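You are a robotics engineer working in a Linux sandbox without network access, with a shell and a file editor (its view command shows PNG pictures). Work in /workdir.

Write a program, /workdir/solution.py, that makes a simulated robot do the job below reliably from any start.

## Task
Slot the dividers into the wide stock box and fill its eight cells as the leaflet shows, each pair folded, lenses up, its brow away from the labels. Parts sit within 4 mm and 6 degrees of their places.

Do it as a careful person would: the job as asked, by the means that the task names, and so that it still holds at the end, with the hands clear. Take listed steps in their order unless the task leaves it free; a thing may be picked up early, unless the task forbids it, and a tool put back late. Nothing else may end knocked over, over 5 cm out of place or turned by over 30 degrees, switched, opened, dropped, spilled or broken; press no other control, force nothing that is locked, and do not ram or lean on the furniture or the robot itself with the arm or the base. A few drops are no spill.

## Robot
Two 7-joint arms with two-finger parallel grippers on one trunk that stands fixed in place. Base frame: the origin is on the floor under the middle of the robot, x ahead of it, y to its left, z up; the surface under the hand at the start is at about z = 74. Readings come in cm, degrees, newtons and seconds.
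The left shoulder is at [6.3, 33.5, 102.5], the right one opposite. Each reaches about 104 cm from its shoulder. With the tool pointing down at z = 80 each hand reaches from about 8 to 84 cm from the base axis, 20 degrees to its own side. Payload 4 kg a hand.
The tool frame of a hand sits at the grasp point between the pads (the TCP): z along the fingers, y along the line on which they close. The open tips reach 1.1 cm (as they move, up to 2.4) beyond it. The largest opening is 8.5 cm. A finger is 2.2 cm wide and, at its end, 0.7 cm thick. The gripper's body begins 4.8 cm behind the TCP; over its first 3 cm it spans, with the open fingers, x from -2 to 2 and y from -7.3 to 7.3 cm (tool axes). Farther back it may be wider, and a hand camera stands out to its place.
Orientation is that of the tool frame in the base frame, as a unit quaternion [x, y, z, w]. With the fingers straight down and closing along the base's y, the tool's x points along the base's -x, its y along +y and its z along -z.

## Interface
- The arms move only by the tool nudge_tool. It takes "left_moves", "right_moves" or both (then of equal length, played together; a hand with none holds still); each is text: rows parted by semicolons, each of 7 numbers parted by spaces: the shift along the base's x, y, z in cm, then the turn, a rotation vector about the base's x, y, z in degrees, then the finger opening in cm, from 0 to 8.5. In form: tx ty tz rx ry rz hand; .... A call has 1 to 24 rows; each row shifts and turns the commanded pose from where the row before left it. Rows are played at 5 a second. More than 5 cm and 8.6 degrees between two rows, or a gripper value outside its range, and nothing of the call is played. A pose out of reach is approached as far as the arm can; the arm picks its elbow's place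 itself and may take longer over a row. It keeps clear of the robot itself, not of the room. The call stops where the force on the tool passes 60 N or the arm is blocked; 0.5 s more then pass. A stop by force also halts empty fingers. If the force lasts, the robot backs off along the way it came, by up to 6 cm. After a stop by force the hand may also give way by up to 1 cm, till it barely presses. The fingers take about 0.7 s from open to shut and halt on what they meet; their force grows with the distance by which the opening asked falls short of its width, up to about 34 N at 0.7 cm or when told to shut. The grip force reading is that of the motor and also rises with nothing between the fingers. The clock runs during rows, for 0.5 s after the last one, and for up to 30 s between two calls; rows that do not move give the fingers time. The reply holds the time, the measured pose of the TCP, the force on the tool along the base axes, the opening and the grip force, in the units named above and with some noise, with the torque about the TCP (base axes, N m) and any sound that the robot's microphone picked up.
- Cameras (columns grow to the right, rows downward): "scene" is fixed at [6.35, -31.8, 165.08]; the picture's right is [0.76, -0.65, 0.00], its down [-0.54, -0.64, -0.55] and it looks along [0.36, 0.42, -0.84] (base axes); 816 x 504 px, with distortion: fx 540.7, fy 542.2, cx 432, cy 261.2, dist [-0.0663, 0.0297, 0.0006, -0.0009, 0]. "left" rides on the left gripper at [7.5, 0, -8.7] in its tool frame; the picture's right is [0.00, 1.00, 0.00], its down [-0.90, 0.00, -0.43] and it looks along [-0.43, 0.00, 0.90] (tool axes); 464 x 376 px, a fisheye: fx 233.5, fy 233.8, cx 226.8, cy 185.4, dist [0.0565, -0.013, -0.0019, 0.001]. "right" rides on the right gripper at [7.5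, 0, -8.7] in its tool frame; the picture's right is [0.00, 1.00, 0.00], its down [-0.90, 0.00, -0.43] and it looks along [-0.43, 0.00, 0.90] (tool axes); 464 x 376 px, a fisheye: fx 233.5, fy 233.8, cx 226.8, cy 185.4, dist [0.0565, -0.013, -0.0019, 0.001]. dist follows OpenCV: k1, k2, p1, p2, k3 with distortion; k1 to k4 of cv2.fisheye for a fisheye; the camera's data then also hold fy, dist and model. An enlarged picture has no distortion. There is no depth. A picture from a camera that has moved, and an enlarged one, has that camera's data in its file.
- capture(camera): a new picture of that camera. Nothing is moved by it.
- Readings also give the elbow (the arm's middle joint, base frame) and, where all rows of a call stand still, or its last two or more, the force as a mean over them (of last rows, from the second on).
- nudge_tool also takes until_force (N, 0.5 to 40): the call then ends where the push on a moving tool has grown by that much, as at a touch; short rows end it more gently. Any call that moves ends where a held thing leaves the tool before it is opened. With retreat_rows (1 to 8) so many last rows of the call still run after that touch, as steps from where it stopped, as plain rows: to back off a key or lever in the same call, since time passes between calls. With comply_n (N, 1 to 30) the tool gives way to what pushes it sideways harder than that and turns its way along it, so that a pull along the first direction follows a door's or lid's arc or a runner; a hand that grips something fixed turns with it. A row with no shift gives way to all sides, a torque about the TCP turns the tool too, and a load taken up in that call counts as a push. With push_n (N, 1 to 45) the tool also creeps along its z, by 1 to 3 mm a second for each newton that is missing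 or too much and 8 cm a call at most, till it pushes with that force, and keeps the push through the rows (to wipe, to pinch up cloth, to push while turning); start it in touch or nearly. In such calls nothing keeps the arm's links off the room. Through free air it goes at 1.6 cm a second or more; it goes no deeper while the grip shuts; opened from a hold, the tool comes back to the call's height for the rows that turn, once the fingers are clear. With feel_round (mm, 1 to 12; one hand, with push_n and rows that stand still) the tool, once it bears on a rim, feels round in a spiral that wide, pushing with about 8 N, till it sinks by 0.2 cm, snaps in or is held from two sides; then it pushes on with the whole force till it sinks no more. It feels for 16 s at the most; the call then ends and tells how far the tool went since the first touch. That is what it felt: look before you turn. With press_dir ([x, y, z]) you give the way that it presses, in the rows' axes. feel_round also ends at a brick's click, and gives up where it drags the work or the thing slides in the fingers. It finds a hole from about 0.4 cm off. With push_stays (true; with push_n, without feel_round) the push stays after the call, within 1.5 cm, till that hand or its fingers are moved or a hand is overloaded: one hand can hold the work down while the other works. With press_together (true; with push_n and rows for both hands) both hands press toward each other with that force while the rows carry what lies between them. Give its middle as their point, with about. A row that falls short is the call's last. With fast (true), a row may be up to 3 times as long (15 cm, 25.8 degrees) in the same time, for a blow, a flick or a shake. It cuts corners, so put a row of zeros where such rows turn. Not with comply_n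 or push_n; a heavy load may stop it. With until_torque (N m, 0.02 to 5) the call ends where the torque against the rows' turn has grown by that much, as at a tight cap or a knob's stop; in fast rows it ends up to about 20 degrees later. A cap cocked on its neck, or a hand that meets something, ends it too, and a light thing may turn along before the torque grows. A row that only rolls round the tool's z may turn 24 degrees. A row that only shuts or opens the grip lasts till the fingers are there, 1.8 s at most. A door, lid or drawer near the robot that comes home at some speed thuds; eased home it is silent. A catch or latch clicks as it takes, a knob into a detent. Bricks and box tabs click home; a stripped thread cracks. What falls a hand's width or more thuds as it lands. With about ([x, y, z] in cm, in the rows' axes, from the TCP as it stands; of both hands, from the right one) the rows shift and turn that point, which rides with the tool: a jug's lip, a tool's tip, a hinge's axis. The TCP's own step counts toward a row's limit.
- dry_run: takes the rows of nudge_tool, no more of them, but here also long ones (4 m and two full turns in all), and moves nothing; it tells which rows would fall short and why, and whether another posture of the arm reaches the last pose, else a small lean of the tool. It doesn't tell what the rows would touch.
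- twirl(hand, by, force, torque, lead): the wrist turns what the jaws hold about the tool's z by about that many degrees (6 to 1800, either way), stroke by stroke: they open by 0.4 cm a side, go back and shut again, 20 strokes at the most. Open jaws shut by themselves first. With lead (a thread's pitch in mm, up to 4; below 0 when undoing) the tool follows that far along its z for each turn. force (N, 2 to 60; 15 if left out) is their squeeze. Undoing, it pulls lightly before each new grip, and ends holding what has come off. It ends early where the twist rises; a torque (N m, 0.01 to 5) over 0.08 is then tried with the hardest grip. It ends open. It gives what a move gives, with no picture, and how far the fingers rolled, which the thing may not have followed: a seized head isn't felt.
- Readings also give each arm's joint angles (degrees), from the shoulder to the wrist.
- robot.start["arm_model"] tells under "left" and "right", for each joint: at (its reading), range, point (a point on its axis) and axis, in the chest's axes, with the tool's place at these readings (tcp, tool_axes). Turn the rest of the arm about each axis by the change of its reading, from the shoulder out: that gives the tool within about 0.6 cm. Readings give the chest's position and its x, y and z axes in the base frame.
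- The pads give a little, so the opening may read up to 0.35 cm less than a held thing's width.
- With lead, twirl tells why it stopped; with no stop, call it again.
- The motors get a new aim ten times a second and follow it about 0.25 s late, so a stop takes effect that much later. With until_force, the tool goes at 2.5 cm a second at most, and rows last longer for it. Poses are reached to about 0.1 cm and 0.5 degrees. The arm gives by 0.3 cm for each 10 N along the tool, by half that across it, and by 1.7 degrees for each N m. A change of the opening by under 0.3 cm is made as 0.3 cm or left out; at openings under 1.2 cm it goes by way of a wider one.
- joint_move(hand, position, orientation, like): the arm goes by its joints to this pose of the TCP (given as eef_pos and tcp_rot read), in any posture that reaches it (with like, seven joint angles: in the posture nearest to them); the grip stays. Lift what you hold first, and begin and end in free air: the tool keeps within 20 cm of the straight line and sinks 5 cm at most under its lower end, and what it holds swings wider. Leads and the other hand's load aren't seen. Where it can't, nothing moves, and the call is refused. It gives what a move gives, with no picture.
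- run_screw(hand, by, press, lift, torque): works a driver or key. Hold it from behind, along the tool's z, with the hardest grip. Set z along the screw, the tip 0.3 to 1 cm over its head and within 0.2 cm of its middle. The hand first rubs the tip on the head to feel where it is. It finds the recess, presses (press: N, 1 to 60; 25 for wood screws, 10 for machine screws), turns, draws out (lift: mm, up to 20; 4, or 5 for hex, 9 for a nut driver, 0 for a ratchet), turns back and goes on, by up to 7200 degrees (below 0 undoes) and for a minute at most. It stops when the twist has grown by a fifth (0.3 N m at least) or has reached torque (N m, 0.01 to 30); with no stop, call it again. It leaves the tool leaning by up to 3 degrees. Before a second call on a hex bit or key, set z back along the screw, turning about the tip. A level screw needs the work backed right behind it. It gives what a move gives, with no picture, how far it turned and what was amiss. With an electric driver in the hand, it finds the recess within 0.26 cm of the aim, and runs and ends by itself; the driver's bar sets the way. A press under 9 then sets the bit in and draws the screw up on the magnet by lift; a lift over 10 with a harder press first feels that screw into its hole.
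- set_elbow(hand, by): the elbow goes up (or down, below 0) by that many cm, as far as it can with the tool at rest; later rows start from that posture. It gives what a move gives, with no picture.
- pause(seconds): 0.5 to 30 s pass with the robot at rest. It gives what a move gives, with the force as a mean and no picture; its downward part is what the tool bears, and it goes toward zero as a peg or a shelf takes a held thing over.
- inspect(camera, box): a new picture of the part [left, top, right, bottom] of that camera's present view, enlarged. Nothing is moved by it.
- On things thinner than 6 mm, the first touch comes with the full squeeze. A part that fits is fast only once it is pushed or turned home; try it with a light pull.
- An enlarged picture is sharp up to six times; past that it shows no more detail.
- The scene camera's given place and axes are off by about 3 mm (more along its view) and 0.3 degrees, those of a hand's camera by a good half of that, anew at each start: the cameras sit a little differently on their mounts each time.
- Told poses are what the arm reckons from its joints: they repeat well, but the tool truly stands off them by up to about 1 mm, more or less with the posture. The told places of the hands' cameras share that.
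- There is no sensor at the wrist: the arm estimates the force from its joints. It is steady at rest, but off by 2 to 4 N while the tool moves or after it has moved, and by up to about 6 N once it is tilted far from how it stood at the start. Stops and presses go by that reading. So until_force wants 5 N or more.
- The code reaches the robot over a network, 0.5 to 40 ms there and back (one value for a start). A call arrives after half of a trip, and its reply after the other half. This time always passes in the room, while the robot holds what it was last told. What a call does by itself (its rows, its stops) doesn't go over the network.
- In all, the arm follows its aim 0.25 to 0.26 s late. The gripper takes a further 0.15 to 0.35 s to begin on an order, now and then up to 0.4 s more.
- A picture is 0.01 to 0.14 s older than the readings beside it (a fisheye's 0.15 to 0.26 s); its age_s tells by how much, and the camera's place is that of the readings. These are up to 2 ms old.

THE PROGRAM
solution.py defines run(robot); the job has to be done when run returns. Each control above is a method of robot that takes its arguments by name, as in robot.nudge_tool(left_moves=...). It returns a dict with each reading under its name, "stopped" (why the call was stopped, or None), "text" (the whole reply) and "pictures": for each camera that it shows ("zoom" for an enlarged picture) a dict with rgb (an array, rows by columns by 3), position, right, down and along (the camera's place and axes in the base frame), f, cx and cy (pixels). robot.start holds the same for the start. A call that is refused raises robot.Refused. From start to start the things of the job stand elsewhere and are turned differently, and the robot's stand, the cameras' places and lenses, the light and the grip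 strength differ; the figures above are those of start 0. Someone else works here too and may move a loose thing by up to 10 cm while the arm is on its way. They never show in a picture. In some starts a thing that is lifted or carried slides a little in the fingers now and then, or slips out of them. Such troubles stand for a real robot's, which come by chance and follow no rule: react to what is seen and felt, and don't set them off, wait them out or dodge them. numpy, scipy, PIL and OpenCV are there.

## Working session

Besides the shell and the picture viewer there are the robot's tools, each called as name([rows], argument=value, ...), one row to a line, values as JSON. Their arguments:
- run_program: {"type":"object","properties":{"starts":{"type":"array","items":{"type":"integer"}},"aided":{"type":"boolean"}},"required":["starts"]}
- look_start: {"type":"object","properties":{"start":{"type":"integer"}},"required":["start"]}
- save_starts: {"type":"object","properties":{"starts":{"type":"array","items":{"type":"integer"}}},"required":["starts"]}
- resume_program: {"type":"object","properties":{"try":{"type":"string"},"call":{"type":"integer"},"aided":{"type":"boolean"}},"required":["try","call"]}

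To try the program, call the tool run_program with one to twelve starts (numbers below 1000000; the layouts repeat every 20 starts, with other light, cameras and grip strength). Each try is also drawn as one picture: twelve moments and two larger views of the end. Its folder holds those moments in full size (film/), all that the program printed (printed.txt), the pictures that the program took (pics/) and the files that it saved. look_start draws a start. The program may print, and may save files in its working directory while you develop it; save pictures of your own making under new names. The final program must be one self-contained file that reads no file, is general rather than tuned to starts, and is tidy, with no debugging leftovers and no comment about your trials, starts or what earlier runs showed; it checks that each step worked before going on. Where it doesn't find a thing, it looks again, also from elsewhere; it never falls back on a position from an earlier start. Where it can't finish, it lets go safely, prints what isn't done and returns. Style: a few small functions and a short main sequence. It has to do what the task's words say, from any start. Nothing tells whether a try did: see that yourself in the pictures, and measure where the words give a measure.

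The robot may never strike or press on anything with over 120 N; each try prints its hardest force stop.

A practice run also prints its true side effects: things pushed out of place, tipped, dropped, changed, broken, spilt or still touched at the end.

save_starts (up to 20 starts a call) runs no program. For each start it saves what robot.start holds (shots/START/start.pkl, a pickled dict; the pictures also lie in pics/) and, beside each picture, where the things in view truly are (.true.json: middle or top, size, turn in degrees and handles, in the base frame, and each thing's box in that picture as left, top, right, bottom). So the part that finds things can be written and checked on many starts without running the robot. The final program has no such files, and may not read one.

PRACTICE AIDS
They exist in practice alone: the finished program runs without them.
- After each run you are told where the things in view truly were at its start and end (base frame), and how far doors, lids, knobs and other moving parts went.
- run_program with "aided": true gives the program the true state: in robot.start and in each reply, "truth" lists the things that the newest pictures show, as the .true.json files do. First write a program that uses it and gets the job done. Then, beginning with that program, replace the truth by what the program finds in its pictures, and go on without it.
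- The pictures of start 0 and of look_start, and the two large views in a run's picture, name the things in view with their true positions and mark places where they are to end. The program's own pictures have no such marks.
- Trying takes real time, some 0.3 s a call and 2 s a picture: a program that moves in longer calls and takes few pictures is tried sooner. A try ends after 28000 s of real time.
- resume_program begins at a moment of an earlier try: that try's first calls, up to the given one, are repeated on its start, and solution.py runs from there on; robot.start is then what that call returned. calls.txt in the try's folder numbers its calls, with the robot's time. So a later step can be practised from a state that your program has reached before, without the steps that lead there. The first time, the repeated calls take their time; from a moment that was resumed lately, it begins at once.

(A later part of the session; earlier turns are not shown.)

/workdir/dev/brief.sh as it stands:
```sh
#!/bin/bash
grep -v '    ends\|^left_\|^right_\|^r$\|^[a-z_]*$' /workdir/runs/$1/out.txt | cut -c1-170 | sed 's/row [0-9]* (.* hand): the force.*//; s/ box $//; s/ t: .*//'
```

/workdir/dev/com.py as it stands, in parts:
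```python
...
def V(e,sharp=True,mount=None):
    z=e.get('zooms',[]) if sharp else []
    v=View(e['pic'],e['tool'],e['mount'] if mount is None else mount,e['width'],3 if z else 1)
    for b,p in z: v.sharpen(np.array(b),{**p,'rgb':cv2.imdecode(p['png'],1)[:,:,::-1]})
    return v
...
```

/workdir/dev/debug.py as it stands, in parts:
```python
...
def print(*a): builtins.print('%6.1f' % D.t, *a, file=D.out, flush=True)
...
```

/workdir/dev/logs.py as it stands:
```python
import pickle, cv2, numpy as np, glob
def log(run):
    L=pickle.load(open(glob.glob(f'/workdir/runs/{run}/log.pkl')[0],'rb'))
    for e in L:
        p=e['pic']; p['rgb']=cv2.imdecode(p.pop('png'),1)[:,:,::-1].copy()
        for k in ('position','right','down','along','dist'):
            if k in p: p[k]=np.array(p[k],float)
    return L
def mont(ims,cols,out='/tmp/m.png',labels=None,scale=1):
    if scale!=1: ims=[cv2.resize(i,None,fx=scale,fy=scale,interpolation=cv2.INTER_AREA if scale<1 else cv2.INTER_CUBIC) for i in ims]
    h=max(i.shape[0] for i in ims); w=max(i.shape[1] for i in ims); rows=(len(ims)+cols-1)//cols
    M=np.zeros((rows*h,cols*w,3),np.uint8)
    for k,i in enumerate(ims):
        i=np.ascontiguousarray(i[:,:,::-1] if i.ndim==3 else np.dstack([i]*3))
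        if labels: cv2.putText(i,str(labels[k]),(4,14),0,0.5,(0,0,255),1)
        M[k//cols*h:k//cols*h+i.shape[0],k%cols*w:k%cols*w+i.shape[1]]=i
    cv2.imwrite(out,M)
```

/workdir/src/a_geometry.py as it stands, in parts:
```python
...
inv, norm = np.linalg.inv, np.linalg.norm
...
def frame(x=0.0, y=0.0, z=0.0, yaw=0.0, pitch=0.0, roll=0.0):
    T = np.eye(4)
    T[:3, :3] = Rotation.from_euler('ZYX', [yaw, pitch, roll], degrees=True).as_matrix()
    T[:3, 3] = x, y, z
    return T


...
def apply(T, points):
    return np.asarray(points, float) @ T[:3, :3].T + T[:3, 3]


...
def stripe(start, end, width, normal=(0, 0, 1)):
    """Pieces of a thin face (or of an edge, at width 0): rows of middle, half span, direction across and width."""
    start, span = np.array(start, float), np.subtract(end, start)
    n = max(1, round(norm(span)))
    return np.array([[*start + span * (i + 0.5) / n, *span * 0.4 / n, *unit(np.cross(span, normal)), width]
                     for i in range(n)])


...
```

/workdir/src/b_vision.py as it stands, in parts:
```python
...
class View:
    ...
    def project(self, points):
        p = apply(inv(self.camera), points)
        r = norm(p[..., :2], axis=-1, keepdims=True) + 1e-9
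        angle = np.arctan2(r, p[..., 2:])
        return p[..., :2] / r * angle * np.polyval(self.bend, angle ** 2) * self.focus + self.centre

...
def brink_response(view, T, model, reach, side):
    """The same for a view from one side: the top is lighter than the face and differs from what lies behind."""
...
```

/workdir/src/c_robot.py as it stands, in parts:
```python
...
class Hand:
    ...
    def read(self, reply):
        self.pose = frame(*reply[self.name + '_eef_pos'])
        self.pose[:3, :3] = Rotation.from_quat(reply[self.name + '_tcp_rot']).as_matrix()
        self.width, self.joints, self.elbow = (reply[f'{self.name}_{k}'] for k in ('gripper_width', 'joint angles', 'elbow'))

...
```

run_program(starts=[71,97,94,62], aided=true)

```text
start 71: the program ran to its end; ended at 176 s after 130 calls; force stops 0; side effects: none; picture: runs/026_start71/film.png
truly, at the start (base frame, cm): brown divider middle [58.0, -24.7, 77.0], turned 0.0 degrees; white divider middle [70.1, 13.7, 77.0], turned -90.0 degrees; brown divider middle [58.0, -28.2, 77.0], turned 0.0 degrees; white divider middle [73.2, 13.7, 77.0], turned -90.0 degrees; brown divider middle [58.0, -31.7, 77.0], turned 0.0 degrees; white divider middle [76.3, 13.7, 77.0], turned -90.0 degrees; red sunglasses middle [72.3, -13.1, 76.2], turned -94.0 degrees; yellow sunglasses middle [47.4, 40.5, 76.2], turned -94.0 degrees; green sunglasses middle [55.7, -13.1, 76.2], turned -96.0 degrees; blue sunglasses middle [64.0, 40.5, 76.2], turned -96.0 degrees; red reading glasses middle [82.7, 38.0, 75.3], turned 11.0 degrees; yellow reading glasses middle [64.1, -13.1, 76.2], turned -88.0 degrees; green reading glasses middle [55.8, 40.5, 76.2], turned -88.0 degrees; blue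 reading glasses middle [47.5, -13.1, 76.2], turned -85.0 degrees; right temple arm middle [47.9, -12.5, 75.7], turned to 87.6 degrees (shut 88.0, open 0.0); left temple arm middle [48.0, -13.5, 75.1], turned to 85.0 degrees (shut 85.0, open 0.0)
truly, at the end (base frame, cm): brown divider middle [55.8, 28.4, 77.4], turned 0.0 degrees; white divider middle [70.1, 13.7, 77.0], turned -90.0 degrees; brown divider middle [55.7, 13.4, 77.4], turned -1.0 degrees; white divider middle [73.2, 13.7, 77.0], turned -90.0 degrees; brown divider middle [55.5, -1.5, 77.4], turned 0.0 degrees; white divider middle [76.3, 13.7, 77.0], turned -90.0 degrees; red sunglasses middle [72.3, -13.1, 76.2], turned -94.0 degrees; yellow sunglasses middle [47.4, 40.5, 76.2], turned -94.0 degrees; green sunglasses middle [55.7, -13.1, 76.2], turned -96.0 degrees; blue sunglasses middle [64.0, 40.5, 76.2], turned -96.0 degrees; red reading glasses middle [82.7, 38.0, 75.3], turned 11.0 degrees; yellow reading glasses middle [64.1, -13.1, 76.2], turned -88.0 degrees; green reading glasses middle [55.7, 40.5, 76.2], turned -88.0 degrees; blue reading glasses middle [47.5, -13.1, 76.2], turned -85.0 degrees; right temple arm middle [47.9, -12.5, 75.7], turned to 87.6 degrees (shut 88.0, open 0.0); left temple arm middle [48.0, -13.5, 75.1], turned to 85.0 degrees (shut 85.0, open 0.0)
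truly, parts that move: right temple arm turns from 88 (shut) to 0 (open) degrees: 87.6 at the start, 87.6 to 87.6 on the way, 87.6 at the end; left temple arm turns from 85 (shut) to 0 (open) degrees: 85 at the start, 85 to 85 on the way, 85 at the end; right temple arm turns from 88 (shut) to 0 (open) degrees: 87.6 at the start, 87.6 to 87.6 on the way, 87.6 at the end; right temple arm turns from 88 (shut) to 0 (open) degrees: 87.6 at the start, 87.6 to 87.6 on the way, 87.6 at the end; right temple arm turns from 88 (shut) to 0 (open) degrees: 87.6 at the start, 87.6 to 87.6 on the way, 87.6 at the end; right temple arm turns from 88 (shut) to 0 (open) degrees: 87.6 at the start, 87.6 to 87.6 on the way, 87.6 at the end; left temple arm turns from 85 (shut) to 0 (open) degrees: 85 at the start, 85 to 85 on the way, 85 at the end; left temple arm turns from 85 (shut) to 0 (open) degrees: 85 at the start, 85 to 85 on the way, 85 at the end

start 97: the program ran to its end; ended at 164 s after 129 calls; force stops 0; side effects: none; picture: runs/026_start97/film.png
truly, at the start (base frame, cm): brown divider middle [48.0, -39.7, 77.0], turned 0.0 degrees; white divider middle [60.1, -1.3, 77.0], turned -90.0 degrees; brown divider middle [48.0, -43.2, 77.0], turned 0.0 degrees; white divider middle [63.2, -1.3, 77.0], turned -90.0 degrees; brown divider middle [48.0, -46.7, 77.0], turned 0.0 degrees; white divider middle [66.3, -1.3, 77.0], turned -90.0 degrees; red sunglasses middle [62.3, -28.1, 76.2], turned -94.0 degrees; yellow sunglasses middle [37.4, 25.5, 76.2], turned -94.0 degrees; green sunglasses middle [45.7, -28.1, 76.2], turned -96.0 degrees; blue sunglasses middle [54.0, 25.5, 76.2], turned -96.0 degrees; red reading glasses middle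 [71.0, 31.4, 75.5], turned -104.0 degrees; yellow reading glasses middle [54.1, -28.1, 76.2], turned -88.0 degrees; green reading glasses middle [45.8, 25.5, 76.2], turned -88.0 degrees; blue reading glasses middle [37.5, -28.1, 76.2], turned -85.0 degrees; right temple arm middle [46.3, 26.1, 75.7], turned to 87.6 degrees (shut 88.0, open 0.0); left temple arm middle [46.3, 25.1, 75.1], turned to 85.0 degrees (shut 85.0, open 0.0)
truly, at the end (base frame, cm): brown divider middle [45.0, 13.0, 77.4], turned -1.0 degrees; white divider middle [60.1, -1.3, 77.0], turned -90.0 degrees; brown divider middle [44.9, -1.9, 77.4], turned -1.0 degrees; white divider middle [63.2, -1.3, 77.0], turned -90.0 degrees; brown divider middle [44.8, -16.8, 77.4], turned 0.0 degrees; white divider middle [66.3, -1.3, 77.0], turned -90.0 degrees; red sunglasses middle [62.3, -28.1, 76.2], turned -94.0 degrees; yellow sunglasses middle [37.4, 25.5, 76.2], turned -94.0 degrees; green sunglasses middle [45.7, -28.1, 76.2], turned -96.0 degrees; blue sunglasses middle [54.0, 25.5, 76.2], turned -96.0 degrees; red reading glasses middle [71.0, 31.4, 75.5], turned -104.0 degrees; yellow reading glasses middle [54.1, -28.1, 76.2], turned -88.0 degrees; green reading glasses middle [45.8, 25.5, 76.2], turned -88.0 degrees; blue reading glasses middle [37.5, -28.1, 76.2], turned -85.0 degrees; right temple arm middle [37.9, -27.5, 75.7], turned to 87.6 degrees (shut 88.0, open 0.0); left temple arm middle [38.0, -28.5, 75.1], turned to 85.0 degrees (shut 85.0, open 0.0)
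truly, parts that move: right temple arm turns from 88 (shut) to 0 (open) degrees: 87.6 at the start, 87.6 to 87.6 on the way, 87.6 at the end; left temple arm turns from 85 (shut) to 0 (open) degrees: 85 at the start, 85 to 85 on the way, 85 at the end; right temple arm turns from 88 (shut) to 0 (open) degrees: 87.6 at the start, 87.6 to 87.6 on the way, 87.6 at the end; right temple arm turns from 88 (shut) to 0 (open) degrees: 87.6 at the start, 87.6 to 87.6 on the way, 87.6 at the end; right temple arm turns from 88 (shut) to 0 (open) degrees: 87.6 at the start, 87.6 to 87.6 on the way, 87.6 at the end; right temple arm turns from 88 (shut) to 0 (open) degrees: 87.6 at the start, 87.6 to 87.6 on the way, 87.6 at the end; left temple arm turns from 85 (shut) to 0 (open) degrees: 85 at the start, 85 to 85 on the way, 85 at the end; left temple arm turns from 85 (shut) to 0 (open) degrees: 85 at the start, 85 to 85 on the way, 85 at the end

start 94: the program ran to its end; ended at 401 s after 327 calls; force stops 0; side effects: none; picture: runs/026_start94/film.png
truly, at the start (base frame, cm): brown divider middle [38.0, -34.7, 77.0], turned 0.0 degrees; white divider middle [50.1, 3.7, 77.0], turned -90.0 degrees; brown divider middle [38.0, -38.2, 77.0], turned 0.0 degrees; white divider middle [53.2, 3.7, 77.0], turned -90.0 degrees; brown divider middle [38.0, -41.7, 77.0], turned 0.0 degrees; white divider middle [56.3, 3.7, 77.0], turned -90.0 degrees; red sunglasses middle [52.3, -23.1, 76.2], turned -94.0 degrees; yellow sunglasses middle [27.4, 30.5, 76.2], turned -94.0 degrees; green sunglasses middle [35.7, -23.1, 76.2], turned -96.0 degrees; blue sunglasses middle [44.0, 30.5, 76.2], turned -96.0 degrees; red reading glasses middle [52.4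, 30.5, 76.2], turned -85.0 degrees; yellow reading glasses middle [44.1, -23.1, 76.2], turned -88.0 degrees; green reading glasses middle [35.8, 30.5, 76.2], turned -88.0 degrees; blue reading glasses middle [27.5, -23.1, 76.2], turned -85.0 degrees; right temple arm middle [44.6, -22.5, 75.7], turned to 87.6 degrees (shut 88.0, open 0.0); left temple arm middle [53.1, -23.6, 75.1], turned to 85.0 degrees (shut 85.0, open 0.0)
truly, at the end (base frame, cm): brown divider middle [34.5, 18.4, 77.4], turned 1.0 degrees; white divider middle [50.1, 3.7, 77.0], turned -90.0 degrees; brown divider middle [35.3, 6.4, 77.1], turned 0.0 degrees; white divider middle [53.2, 3.7, 77.0], turned -90.0 degrees; brown divider middle [34.6, 3.6, 77.4], turned 1.0 degrees; white divider middle [56.3, 3.7, 77.0], turned -90.0 degrees; red sunglasses middle [52.3, -23.1, 76.2], turned -94.0 degrees; yellow sunglasses middle [27.4, 30.5, 76.2], turned -94.0 degrees; green sunglasses middle [35.7, -23.1, 76.2], turned -96.0 degrees; blue sunglasses middle [44.0, 30.5, 76.2], turned -96.0 degrees; red reading glasses middle [52.4, 30.5, 76.2], turned -85.0 degrees; yellow reading glasses middle [44.1, -23.1, 76.2], turned -88.0 degrees; green reading glasses middle [35.8, 30.5, 76.2], turned -88.0 degrees; blue reading glasses middle [27.5, -23.1, 76.2], turned -85.0 degrees; right temple arm middle [36.3, 31.1, 75.7], turned to 87.6 degrees (shut 88.0, open 0.0); left temple arm middle [36.5, -23.6, 75.1], turned to 85.0 degrees (shut 85.0, open 0.0)
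truly, parts that move: right temple arm turns from 88 (shut) to 0 (open) degrees: 87.6 at the start, 87.6 to 87.6 on the way, 87.6 at the end; left temple arm turns from 85 (shut) to 0 (open) degrees: 85 at the start, 85 to 85 on the way, 85 at the end; right temple arm turns from 88 (shut) to 0 (open) degrees: 87.6 at the start, 87.6 to 87.6 on the way, 87.6 at the end; right temple arm turns from 88 (shut) to 0 (open) degrees: 87.6 at the start, 87.6 to 87.6 on the way, 87.6 at the end; right temple arm turns from 88 (shut) to 0 (open) degrees: 87.6 at the start, 87.6 to 87.6 on the way, 87.6 at the end; right temple arm turns from 88 (shut) to 0 (open) degrees: 87.6 at the start, 87.6 to 87.6 on the way, 87.6 at the end; right temple arm turns from 88 (shut) to 0 (open) degrees: 87.6 at the start, 87.6 to 87.6 on the way, 87.6 at the end; right temple arm turns from 88 (shut) to 0 (open) degrees: 87.6 at the start, 87.6 to 87.6 on the way, 87.6 at the end

start 62: the program ran to its end; ended at 206 s after 159 calls; force stops 0; side effects: none; picture: runs/026_start62/film.png
truly, at the start (base frame, cm): brown divider middle [38.0, -34.7, 77.0], turned 0.0 degrees; white divider middle [50.1, 3.7, 77.0], turned -90.0 degrees; brown divider middle [38.0, -38.2, 77.0], turned 0.0 degrees; white divider middle [53.2, 3.7, 77.0], turned -90.0 degrees; brown divider middle [38.0, -41.7, 77.0], turned 0.0 degrees; white divider middle [56.3, 3.7, 77.0], turned -90.0 degrees; red sunglasses middle [52.3, -23.1, 76.2], turned -94.0 degrees; yellow sunglasses middle [27.4, 30.5, 76.2], turned -94.0 degrees; green sunglasses middle [35.7, -23.1, 76.2], turned -96.0 degrees; blue sunglasses middle [44.0, 30.5, 76.2], turned -96.0 degrees; red reading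 glasses middle [52.4, 30.5, 76.2], turned -85.0 degrees; yellow reading glasses middle [44.1, -23.1, 76.2], turned -88.0 degrees; green reading glasses middle [35.8, 30.5, 76.2], turned -88.0 degrees; blue reading glasses middle [27.5, -23.1, 76.2], turned -85.0 degrees; right temple arm middle [44.6, -22.5, 75.7], turned to 87.6 degrees (shut 88.0, open 0.0); left temple arm middle [44.6, -23.5, 75.1], turned to 85.0 degrees (shut 85.0, open 0.0)
truly, at the end (base frame, cm): brown divider middle [34.3, 18.9, 77.4], turned -1.0 degrees; white divider middle [50.1, 3.7, 77.0], turned -90.0 degrees; brown divider middle [33.9, 4.0, 77.4], turned -1.0 degrees; white divider middle [53.2, 3.7, 77.0], turned -90.0 degrees; brown divider middle [33.6, -10.9, 77.4], turned -1.0 degrees; white divider middle [56.3, 3.7, 77.0], turned -90.0 degrees; red sunglasses middle [52.3, -23.1, 76.2], turned -94.0 degrees; yellow sunglasses middle [27.4, 30.5, 76.2], turned -94.0 degrees; green sunglasses middle [35.7, -23.1, 76.2], turned -96.0 degrees; blue sunglasses middle [44.0, 30.5, 76.2], turned -96.0 degrees; red reading glasses middle [52.4, 30.5, 76.2], turned -85.0 degrees; yellow reading glasses middle [44.1, -23.1, 76.2], turned -88.0 degrees; green reading glasses middle [35.8, 30.5, 76.2], turned -88.0 degrees; blue reading glasses middle [27.5, -23.1, 76.2], turned -85.0 degrees; right temple arm middle [27.9, -22.5, 75.7], turned to 87.6 degrees (shut 88.0, open 0.0); left temple arm middle [28.0, -23.5, 75.1], turned to 85.0 degrees (shut 85.0, open 0.0)
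truly, parts that move: right temple arm turns from 88 (shut) to 0 (open) degrees: 87.6 at the start, 87.6 to 87.6 on the way, 87.6 at the end; left temple arm turns from 85 (shut) to 0 (open) degrees: 85 at the start, 85 to 85 on the way, 85 at the end; right temple arm turns from 88 (shut) to 0 (open) degrees: 87.6 at the start, 87.6 to 87.6 on the way, 87.6 at the end; right temple arm turns from 88 (shut) to 0 (open) degrees: 87.6 at the start, 87.6 to 87.6 on the way, 87.6 at the end; right temple arm turns from 88 (shut) to 0 (open) degrees: 87.6 at the start, 87.6 to 87.6 on the way, 87.6 at the end; right temple arm turns from 88 (shut) to 0 (open) degrees: 87.6 at the start, 87.6 to 87.6 on the way, 87.6 at the end; right temple arm turns from 88 (shut) to 0 (open) degrees: 87.6 at the start, 87.6 to 87.6 on the way, 87.6 at the end; left temple arm turns from 85 (shut) to 0 (open) degrees: 85 at the start, 85 to 85 on the way, 85 at the end
```

```bash
cd /workdir; for s in 71 97 94 62; do echo "### $s"; dev/brief.sh 026_start$s | grep -v 'plan\|calibr\|survey' | cut -c1-135; done
```

```text
### 71
  25.2 box [55.68 13.77 78.38] -0.1 
  58.9 == brown divider left call 37
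  66.5   divider at [2.54 -38.65 0.70] yaw -0.3 pitch -0.0 from rough [-1.56 -0.05 -0.00] err [-0.14 0.10 0.15] true top 79.1 tilt 0
  76.9   SPOIL [ 0.2   0.27 -0.5 ]
 100.2   divider at [-0.03 14.92 1.38] yaw 0.2 pitch -0.1 from rough [0.00 0.23 0.17] err [0.02 -0.01 -0.13] true top 79.5 tilt 0
 100.2 == brown divider middle call 67
 107.0     set_elbow right [65 55 108 115 -51 90 56] -> [22 12 17 114 -5 55 -3]
 110.8   divider at [3.03 -42.36 0.70] yaw 0.7 pitch -0.0 from rough [-0.73 0.04 0.00] err [-0.18 0.00 0.15] true top 79.1 tilt 0
 120.3   SPOIL [ 0.2  -0.27 -0.5 ]
 142.6   divider at [0.44 -0.20 0.87] yaw -0.3 pitch -0.4 from rough [0.00 -0.04 -0.21] err [-0.29 0.06 0.27] true top 79.5 tilt 0 box 
 142.6 == brown divider right call 101
 149.8   divider at [3.24 -45.74 0.71] yaw 0.6 pitch 0.0 from rough [-0.15 0.10 0.11] err [-0.18 0.04 0.04] true top 79.1 tilt 0
 158.6   SPOIL [ 0.2  -0.27  0.5 ]
 175.6   divider at [0.23 -14.87 1.18] yaw -0.1 pitch -0.1 from rough [-0.00 -0.20 0.02] err [-0.40 -0.07 -0.01] true top 79.5 tilt 0
 175.6 TIME CAP
 175.6 real 336 cpu 10 calls 130 pics 31 elbow 31
### 97
  20.6     joint_move right [16 7 -12 102 8 61 -32] -> [16 7 -12 102 8 61 -32]
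  25.3 box [45.47 -0.87 78.18] -0.1 
  56.7 == brown divider left call 37
  65.0   divider at [2.52 -38.62 0.70] yaw -0.2 pitch -0.0 from rough [-1.18 -0.12 0.00] err [-0.06 0.03 0.11] true top 79.1 tilt 0
  75.4   SPOIL [ 0.2  -0.27 -0.5 ]
  85.8     feel left -0.16 w 0.27
  97.4   divider at [0.18 14.89 1.22] yaw 0.2 pitch -0.8 from rough [-0.00 0.16 0.07] err [-0.20 -0.01 -0.04] true top 79.5 tilt 0
  97.4 == brown divider middle call 67
 103.4   divider at [2.92 -41.80 0.70] yaw 0.4 pitch -0.0 from rough [-0.46 0.01 0.04] err [-0.08 -0.00 0.08] true top 79.1 tilt 0
 112.9   SPOIL [-0.2  -0.27 -0.5 ]
 123.7     feel left 0.18 w 0.27
 130.2   divider at [0.18 0.04 0.92] yaw -0.0 pitch 0.6 from rough [0.00 -0.06 -0.21] err [-0.25 0.05 0.18] true top 79.5 tilt 0 box [0
 130.2 == brown divider right call 99
 135.3   divider at [3.86 -44.88 0.70] yaw 0.9 pitch -0.0 from rough [-2.36 -0.02 0.11] err [-0.08 0.03 -0.00] true top 79.1 tilt 0
 144.0   SPOIL [ 0.2  -0.27  0.5 ]
 162.0     set_elbow right [-49 22 -53 133 -32 21 25] -> [-22 14 -18 134 -54 31 48]
 164.2   divider at [0.34 -14.85 0.95] yaw -0.2 pitch -0.2 from rough [0.00 -0.01 -0.18] err [-0.27 -0.01 0.16] true top 79.5 tilt 0
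 164.2 TIME CAP
 164.2 real 324 cpu 11 calls 129 pics 31 elbow 36
### 94
  24.6 box [35.52 3.86 78.00] -0.0 
  57.9 == brown divider left call 37
  66.0   divider at [2.60 -38.63 0.70] yaw 0.1 pitch -0.0 from rough [-0.11 0.02 0.00] err [-0.03 0.05 0.16] true top 79.1 tilt 0
  76.2   SPOIL [-0.2  -0.27  0.5 ]
  94.0   divider at [0.07 14.91 1.32] yaw -0.1 pitch -0.1 from rough [0.00 0.20 0.16] err [-0.15 -0.04 -0.16] true top 79.5 tilt 0
  94.0 == brown divider middle call 66
  99.9   divider at [2.43 -41.85 0.70] yaw -0.6 pitch -0.0 from rough [-2.56 -0.07 0.11] err [-0.06 -0.01 0.06] true top 79.1 tilt 0
 109.3   SPOIL [ 0.2   0.27 -0.5 ]
 119.9     stop call 88 right [35.04, 3.86, 81.92] F [0.6, -0.4, -0.5] w 0.26 
 121.3     stop call 89 right [34.99, 3.89, 81.43] F [3.3, 0.0, -1.5] w 0.26 
 122.3     stop call 90 right [34.99, 3.95, 81.42] F [-1.0, 1.2, 0.2] w 0.26 
 122.3     feel left 1.72 w 0.26
 127.2     box support 0.69 locate_divider 24
 129.1   divider at [-0.17 0.16 2.30] yaw -0.5 pitch -5.5 from rough [0.00 0.05 1.19] err [-0.10 0.06 0.46] true top 82.6 tilt 8 box [0
 133.0     stop call 101 right [44.39, 4.22, 84.69] F [-0.8, 0.0, -0.4] w 0.0 
 134.3     stop call 102 right [44.39, 4.64, 84.65] F [-1.2, 0.8, 1.3] w 0.0 
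 134.3     feel left 2.92 w 0.0
 134.3   pressed
 146.6 middle brown divider: it does not stand where it was
 153.2   divider at [2.77 -45.66 0.70] yaw -0.6 pitch -0.0 from rough [-1.09 0.32 0.14] err [-0.02 0.10 0.03] true top 79.1 tilt 0
 175.4     stop call 147 right [34.5, 3.52, 79.78] F [3.6, 2.1, 1.4] w 0.26 
 175.4     feel left 0.20 w 0.26
 182.0   divider at [0.21 -0.14 1.27] yaw -0.0 pitch 0.1 from rough [0.00 0.02 0.21] err [-0.19 0.01 -0.16] true top 79.5 tilt 0 box [0
 182.0 == brown divider right call 156
 207.0 right brown divider: none is to be seen
 237.1 right brown divider: none is to be seen
 268.3 right brown divider: none is to be seen
 288.4     set_elbow left [73 34 52 99 -26 48 -15] -> [56 28 24 98 -4 45 -33]
 299.4 right brown divider: none is to be seen
 329.9 right brown divider: none is to be seen
 349.8     set_elbow left [68 32 43 98 -19 47 -21] -> [55 28 22 97 -3 45 -35]
 360.8 right brown divider: none is to be seen
 390.7 right brown divider: none is to be seen
 397.7 The box is not finished: the right brown divider is not in its place.
 401.2 real 719 cpu 46 calls 327 pics 115 elbow 33
### 62
  20.2     joint_move right [15 7 -14 102 8 61 -32] -> [15 7 -14 102 8 61 -32]
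  25.0 box [35.75 4.09 78.04] 0.1 
  58.2 == brown divider left call 37
  66.9   divider at [2.35 -38.55 0.70] yaw -0.2 pitch -0.0 from rough [-1.05 0.05 0.00] err [-0.04 0.02 0.14] true top 79.1 tilt 0
  77.1   SPOIL [-0.2  -0.27  0.5 ]
  94.3   divider at [0.16 14.86 1.12] yaw 0.2 pitch 0.1 from rough [-0.00 0.17 0.06] err [-0.30 0.05 0.05] true top 79.5 tilt 0
  94.3 == brown divider middle call 67
 100.0   divider at [3.28 -41.93 0.71] yaw 0.2 pitch -0.0 from rough [-0.14 -0.17 0.07] err [-0.06 0.05 0.07] true top 79.1 tilt 0
 109.7   SPOIL [-0.2   0.27  0.5 ]
 121.0     stop call 90 right [34.3, 4.04, 80.08] F [0.5, 0.5, 0.5] w 0.29 
 121.0     feel left 0.41 w 0.29
 127.5   divider at [0.20 -0.06 1.15] yaw -0.1 pitch 0.9 from rough [0.00 -0.01 -0.01] err [-0.31 -0.02 0.03] true top 79.5 tilt 0 box 
 127.5 == brown divider right call 99
 133.0   divider at [3.54 -45.78 0.71] yaw 0.1 pitch -0.0 from rough [-0.14 0.23 0.06] err [-0.06 0.00 0.09] true top 79.1 tilt 0
 142.3   SPOIL [-0.2   0.27 -0.5 ]
 151.3     stop call 119 right [33.46, -10.49, 82.74] F [-0.4, -2.5, 7.2] w 0.32 
 152.9     stop call 120 right [33.46, -10.53, 82.76] F [0.4, -0.4, 2.2] w 0.32 
 152.9     feel left 2.33 w 0.32
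 152.9 right brown divider: it did not go down
 160.2     stop call 123 right [37.93, -41.65, 80.82] F [2.3, -0.4, 0.4] w 0.29 
 161.2     stop call 124 right [37.84, -41.68, 80.6] F [0.7, -0.8, -0.1] w 0.29 
 174.4   divider at [4.74 -45.58 0.72] yaw 1.0 pitch -0.0 from rough [0.04 0.05 -0.00] err [-0.10 -0.05 0.09] true top 79.1 tilt 0
 206.2   divider at [0.23 -14.87 1.23] yaw 0.1 pitch 0.1 from rough [0.00 0.07 0.03] err [-0.23 -0.00 -0.10] true top 79.5 tilt 0
 206.2 TIME CAP
 206.2 real 426 cpu 12 calls 159 pics 35 elbow 34
```

```bash
cd /workdir; cat > /tmp/a.py <<'E'
exec(open('/workdir/dev/com.py').read())
L=log('026_start94')
for i in range(22,27):
    e=L[i]; print(i,e['tag'],e.get('support'),len(e.get('zooms',[])),[(t['name'][:5],t['centre'],t['tilt']) for t in e['truth'] if 'wide' in t['name'] or 'brown' in t['name']])
e=L[24]; v=V(e); box=L[26]['box']; T=box@frame(0,0.16,1.1)
im=np.clip(np.exp(v.log)-8,0,255).astype(np.uint8)
model=stripe([11.95,0,0],[-11.95,0,0],0.3)
r,sh=brink_response(v,T,model,2.5,np.sign(apply(inv(T),v.eye)[1]))
print(apply(inv(T),v.eye),sh[r.argmax(1)],r.max(1))
for p in v.project(apply(T,model[:,:3])): cv2.circle(im,tuple(p.round().astype(int)),2,(0,255,0),-1)
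rr=cv2.resize(np.clip(r*1000,0,255).astype(np.uint8),(500,900),interpolation=cv2.INTER_NEAREST)
mont([im[:900,300:1100],np.dstack([rr]*3)],2)
E
python /tmp/a.py
```

```text
22 locate_divider None 0 [('brown', [35.1, 18.5, 77.4], 0), ('brown', [38.0, -38.2, 77.0], 0), ('brown', [38.0, -41.7, 77.0], 0)]
23 insert_divider 0.95 7 [('brown', [35.1, 18.5, 77.4], 0), ('brown', [35.2, 3.7, 84.8], 1), ('brown', [38.0, -41.7, 77.0], 0), ('wide ', [35.2, 3.6, 76.6], 0)]
24 locate_divider 0.6938775510204082 3 [('brown', [34.6, 18.6, 77.4], 0), ('brown', [35.3, 4.0, 79.0], 8), ('brown', [38.0, -41.7, 77.0], 0), ('wide ', [34.7, 3.6, 76.6], 0)]
25 locate_divider 0.9148936170212766 0 [('brown', [34.6, 18.6, 77.4], 0), ('brown', [35.3, 4.0, 79.0], 8), ('brown', [38.0, -41.7, 77.0], 0), ('wide ', [34.7, 3.6, 76.6], 0)]
26 locate_divider 0.7346938775510204 3 [('brown', [34.7, 18.5, 77.4], 0), ('brown', [35.5, 6.5, 77.1], 90), ('brown', [38.0, -41.7, 77.0], 0), ('wide ', [34.8, 3.6, 76.6], 0)]
[ 0.   10.03 20.05] [-1.83 -1.73 -1.68 -1.58 -1.5  -1.07 -0.98 -1.25 -1.15 -1.05 -1.   -0.53  0.35 -0.73 -0.65 -0.53 -0.5  -0.4   0.3  -0.23 -0.15 -0.08 -0.05  0.03] [0.24 0.19 0.24 0.24 0.24 0.19 0.15 0.14 0.14 0.12 0.12 0.13 0.15 0.14 0.14 0.14 0.15 0.15 0.19 0.21 0.23 0.23 0.24 0.24]
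```

View /tmp/m.png

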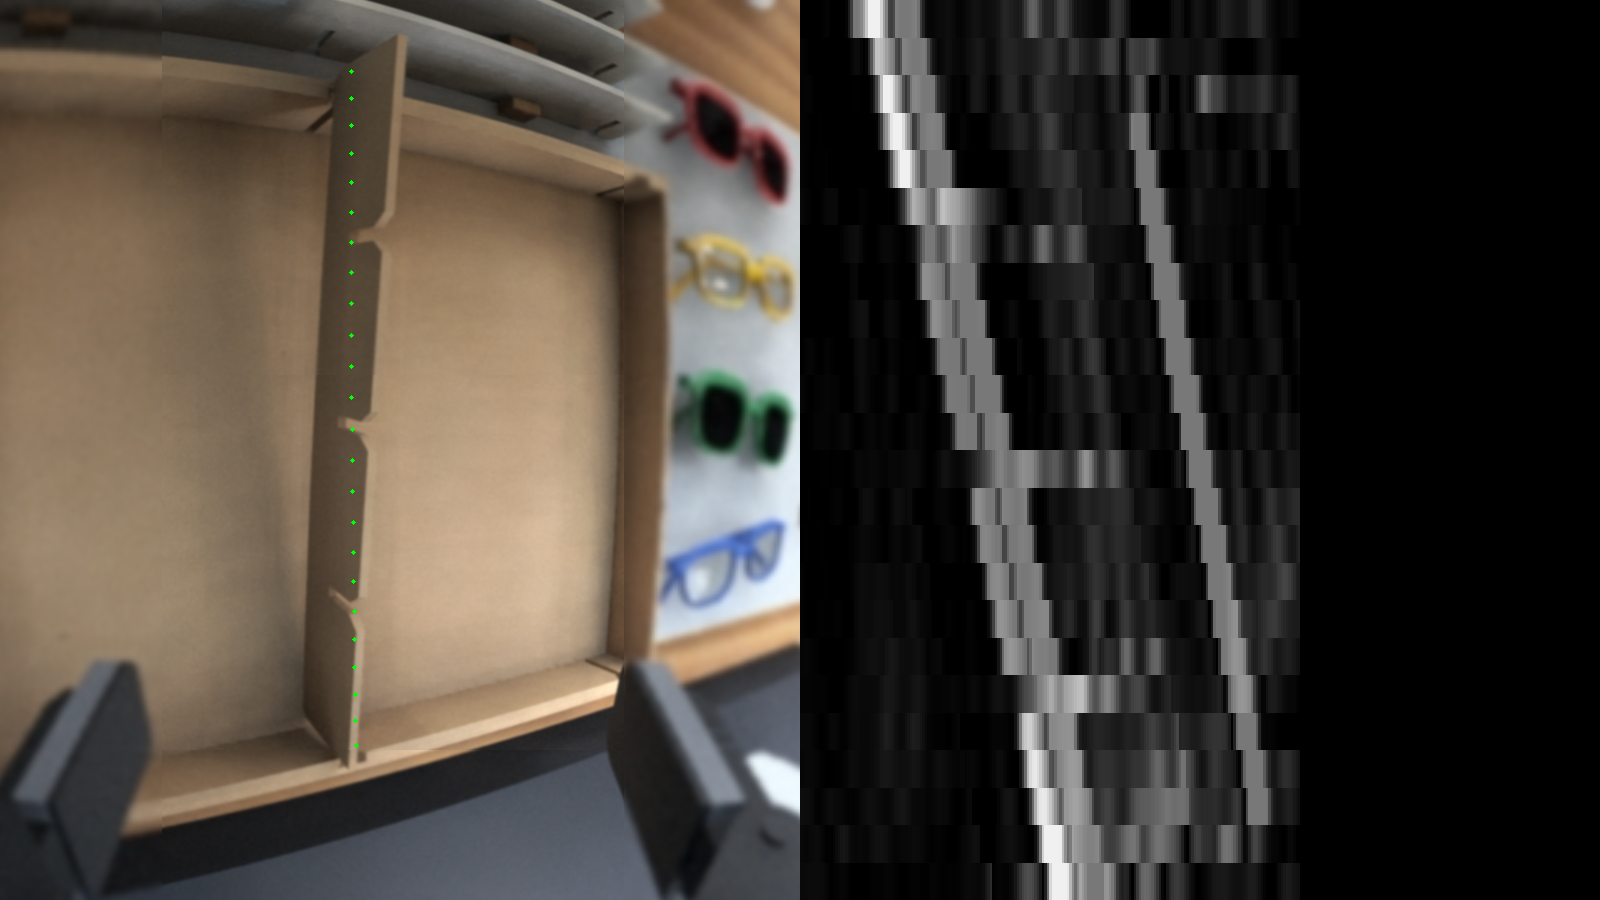

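```bash
cd /workdir; cat dev/build.sh; wc -l src/*.py; cat src/a_geometry.py
```

```text
#!/bin/bash
cd /workdir
cat src/a_geometry.py src/b_vision.py src/c_robot.py src/d_steps.py > solution.py
[ "$1" = debug ] && sed "/^#FAULT/r dev/${2:-none}.py" dev/debug.py >> solution.py
python -m pyflakes solution.py 2>/dev/null; python -c "import ast;ast.parse(open('/workdir/solution.py').read())"; wc -l solution.py
  125 src/a_geometry.py
  346 src/b_vision.py
  260 src/c_robot.py
  358 src/d_steps.py
 1089 total
"""Slots the dividers into the wide stock box and fills its eight cells as the leaflet shows.

Lengths are in cm and angles in degrees; a pose is a 4 x 4 matrix in the base frame.
"""
from collections import namedtuple
from contextlib import suppress
from functools import lru_cache
from itertools import count, cycle, product

import cv2
import numpy as np
from scipy import ndimage
from scipy.optimize import least_squares
from scipy.spatial import cKDTree
from scipy.spatial.transform import Rotation

inv, norm = np.linalg.inv, np.linalg.norm


class Failed(Exception):
    """A step did not work out."""


# ---------------------------------------------------------------- geometry

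def frame(x=0.0, y=0.0, z=0.0, yaw=0.0, pitch=0.0, roll=0.0):
    T = np.eye(4)
    T[:3, :3] = Rotation.from_euler('ZYX', [yaw, pitch, roll], degrees=True).as_matrix()
    T[:3, 3] = x, y, z
    return T


def offset(v):
    """The pose given by a shift and a rotation vector."""
    T = frame(*v[:3])
    T[:3, :3] = Rotation.from_rotvec(v[3:], degrees=True).as_matrix()
    return T


def difference(A, B):
    """Shift and rotation vector of B in the axes of A."""
    T = inv(A) @ B
    return np.r_[T[:3, 3], Rotation.from_matrix(T[:3, :3]).as_rotvec(degrees=True)]


def apply(T, points):
    return np.asarray(points, float) @ T[:3, :3].T + T[:3, 3]


def up(T, height):
    return frame(z=height) @ T


def yaw_of(T):
    """The heading of a pose, taken from its y axis so that it holds for any pitch."""
    return np.degrees(np.arctan2(-T[0, 1], T[1, 1]))


def pitch_of(T):
    return np.degrees(np.arctan2(-T[2, 0], T[2, 2]))


def unit(v):
    return v / (norm(v, axis=-1, keepdims=True) + 1e-12)


# ---------------------------------------------------------------- the kit
# The box's frame lies in the middle of its rim: x away from the labels, which face the robot, y to the left.
# A divider's frame lies in the middle of its top edge, x along it.
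# A pair's frame has x toward the brow and z out of the lenses.

TABLE, RIM_OVER_TABLE, RIM_OVER_BOARD, BOX_DEPTH = 74.0, 4.4, 3.5, 3.1
DIVIDER_HEIGHT, DIVIDER_LENGTH = 4.2, {'brown': 23.9, 'white': 32.9}
SEATS = {**{('brown', place): frame(0, y, 1.1) for place, y in (('left', 14.9), ('middle', 0), ('right', -14.9))},
         **{('white', place): frame(x, 0, 1.1, 90) for place, x in (('near', -5.9), ('middle', 0), ('far', 5.9))}}
ROWS = {'blue': 8.85, 'green': 2.95, 'yellow': -2.95, 'red': -8.85}
COLUMNS = {'sunglasses': 7.45, 'reading glasses': -7.45}
RESTING, PAIR_HEIGHT = frame(roll=4.5), 1.3
CELLS = {(colour, kind): frame(ROWS[colour], COLUMNS[kind], PAIR_HEIGHT - BOX_DEPTH) @ RESTING
         for kind in COLUMNS for colour in ROWS}
DOWN = frame(roll=180)


def in_box(box, T):
    return np.all(abs((inv(box) @ T)[:2, 3]) < (13, 19.5))


def stripe(start, end, width, normal=(0, 0, 1)):
    """Pieces of a thin face (or of an edge, at width 0): rows of middle, half span, direction across and width."""
    start, span = np.array(start, float), np.subtract(end, start)
    n = max(1, round(norm(span)))
    return np.array([[*start + span * (i + 0.5) / n, *span * 0.4 / n, *unit(np.cross(span, normal)), width]
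                     for i in range(n)])


def wire(scale):
    """A folded pair as a chain of balls: rows of x, y, z, radius and whether it belongs to the front."""
    scale = np.array([scale, 1, 1, 1])
    rim = [(1.35, 5.87, .32, .27), (.05, 5.89, .32, .17), (-1.24, 5.53, .31, .16), (-1.9, 4.77, .36, .16),
           (-2.08, 3.37, .46, .16), (-1.89, 1.92, .55, .16), (-1.16, 1.21, .57, .16), (0, .92, .57, .17),
           (1.28, .96, .64, .28), (1.98, 1.76, .6, .31), (2.1, 3.5, .52, .31), (1.97, 5, .36, .32)]
    front = [[(1.42, 6.77, -.12, .26), *rim, rim[0]], [(.66, .85, .57, .19), (1.02, 0, .67, .28)]]
    temples = [[(1.48, 6.59, -.46, .23), (1.38, .57, -.56, .19), (.8, -2.66, -.61, .16), (-1.3, -5.6, -.61, .17)],
               [(1.53, -6.53, -.52, .24), (1.41, -.45, -1.05, .17), (.8, 2.56, -1.44, .14), (-1.34, 5.53, -1.65, .2)]]
    lines = [line * scale * [1, side, 1, 1] for line in front for side in (1, -1)]
    lines += [np.r_[line[:2] * scale, line[2:]] for line in temples]
    return np.array([[*ball, i < 4] for i, line in enumerate(lines) for a, b in zip(line, line[1:])
                     for ball in np.linspace(a, b, round(norm(b - a) / 0.12), endpoint=False)])


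WIRES = {'sunglasses': wire(1.0), 'reading glasses': wire(0.79)}
LENSES = np.array([[x, y * side, 0.4] for x, y, side in product((-0.7, 0, 0.7), (2.4, 3.4, 4.4), (1, -1))])
RIM = np.vstack([stripe([x, -16, 0], [x, 16, 0], 0.7) for x in (-12, 12)] +
                [stripe([-11, y, 0], [11, y, 0], 0.3) for y in (-16.72, 16.72)])
TOPS = {seat: stripe(*apply(T, np.outer([-0.45, 0.45], [DIVIDER_LENGTH[seat[0]], 0, 0])), 0.3)
        for seat, T in SEATS.items()}
PADS = np.vstack([stripe(np.multiply(a, [1, s, 1]), np.multiply(b, [1, s, 1]), 0, n) for s in (1, -1) for a, b, n in (
    ([0.96, 4.45, 1.1], [0.96, 4.6, 1.1], (0, 0, 1)), ([0.96, 4.6, 1.1], [0.96, 4.75, 1.1], (0, 0, 1)),
    ([-0.8, 4.23, 1.1], [0.7, 4.23, 1.1], (0, 0, 1)), ([-1.08, 4.25, -1.0], [-1.08, 4.23, 0.7], (1, 0, 0)))])


WALLS = np.vstack([np.linspace((x, -16.7, top - z), (x, 16.7, top - z), 90) for z in (0.15, 1.4, 2.6, 3.6)
                   for x, top in ((-12, 0), (-11.8, 0), (-5.9, 1.1), (0, 1.1), (5.9, 1.1), (11.8, 0), (12, 0))] +
                  [np.linspace((-12, y, top - z), (12, y, top - z), 70) for z in (0.15, 1.4, 2.6, 3.6)
                   for y, top in ((-16.7, 0), (-14.9, 1.1), (0, 1.1), (14.9, 1.1), (16.7, 0))])
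```

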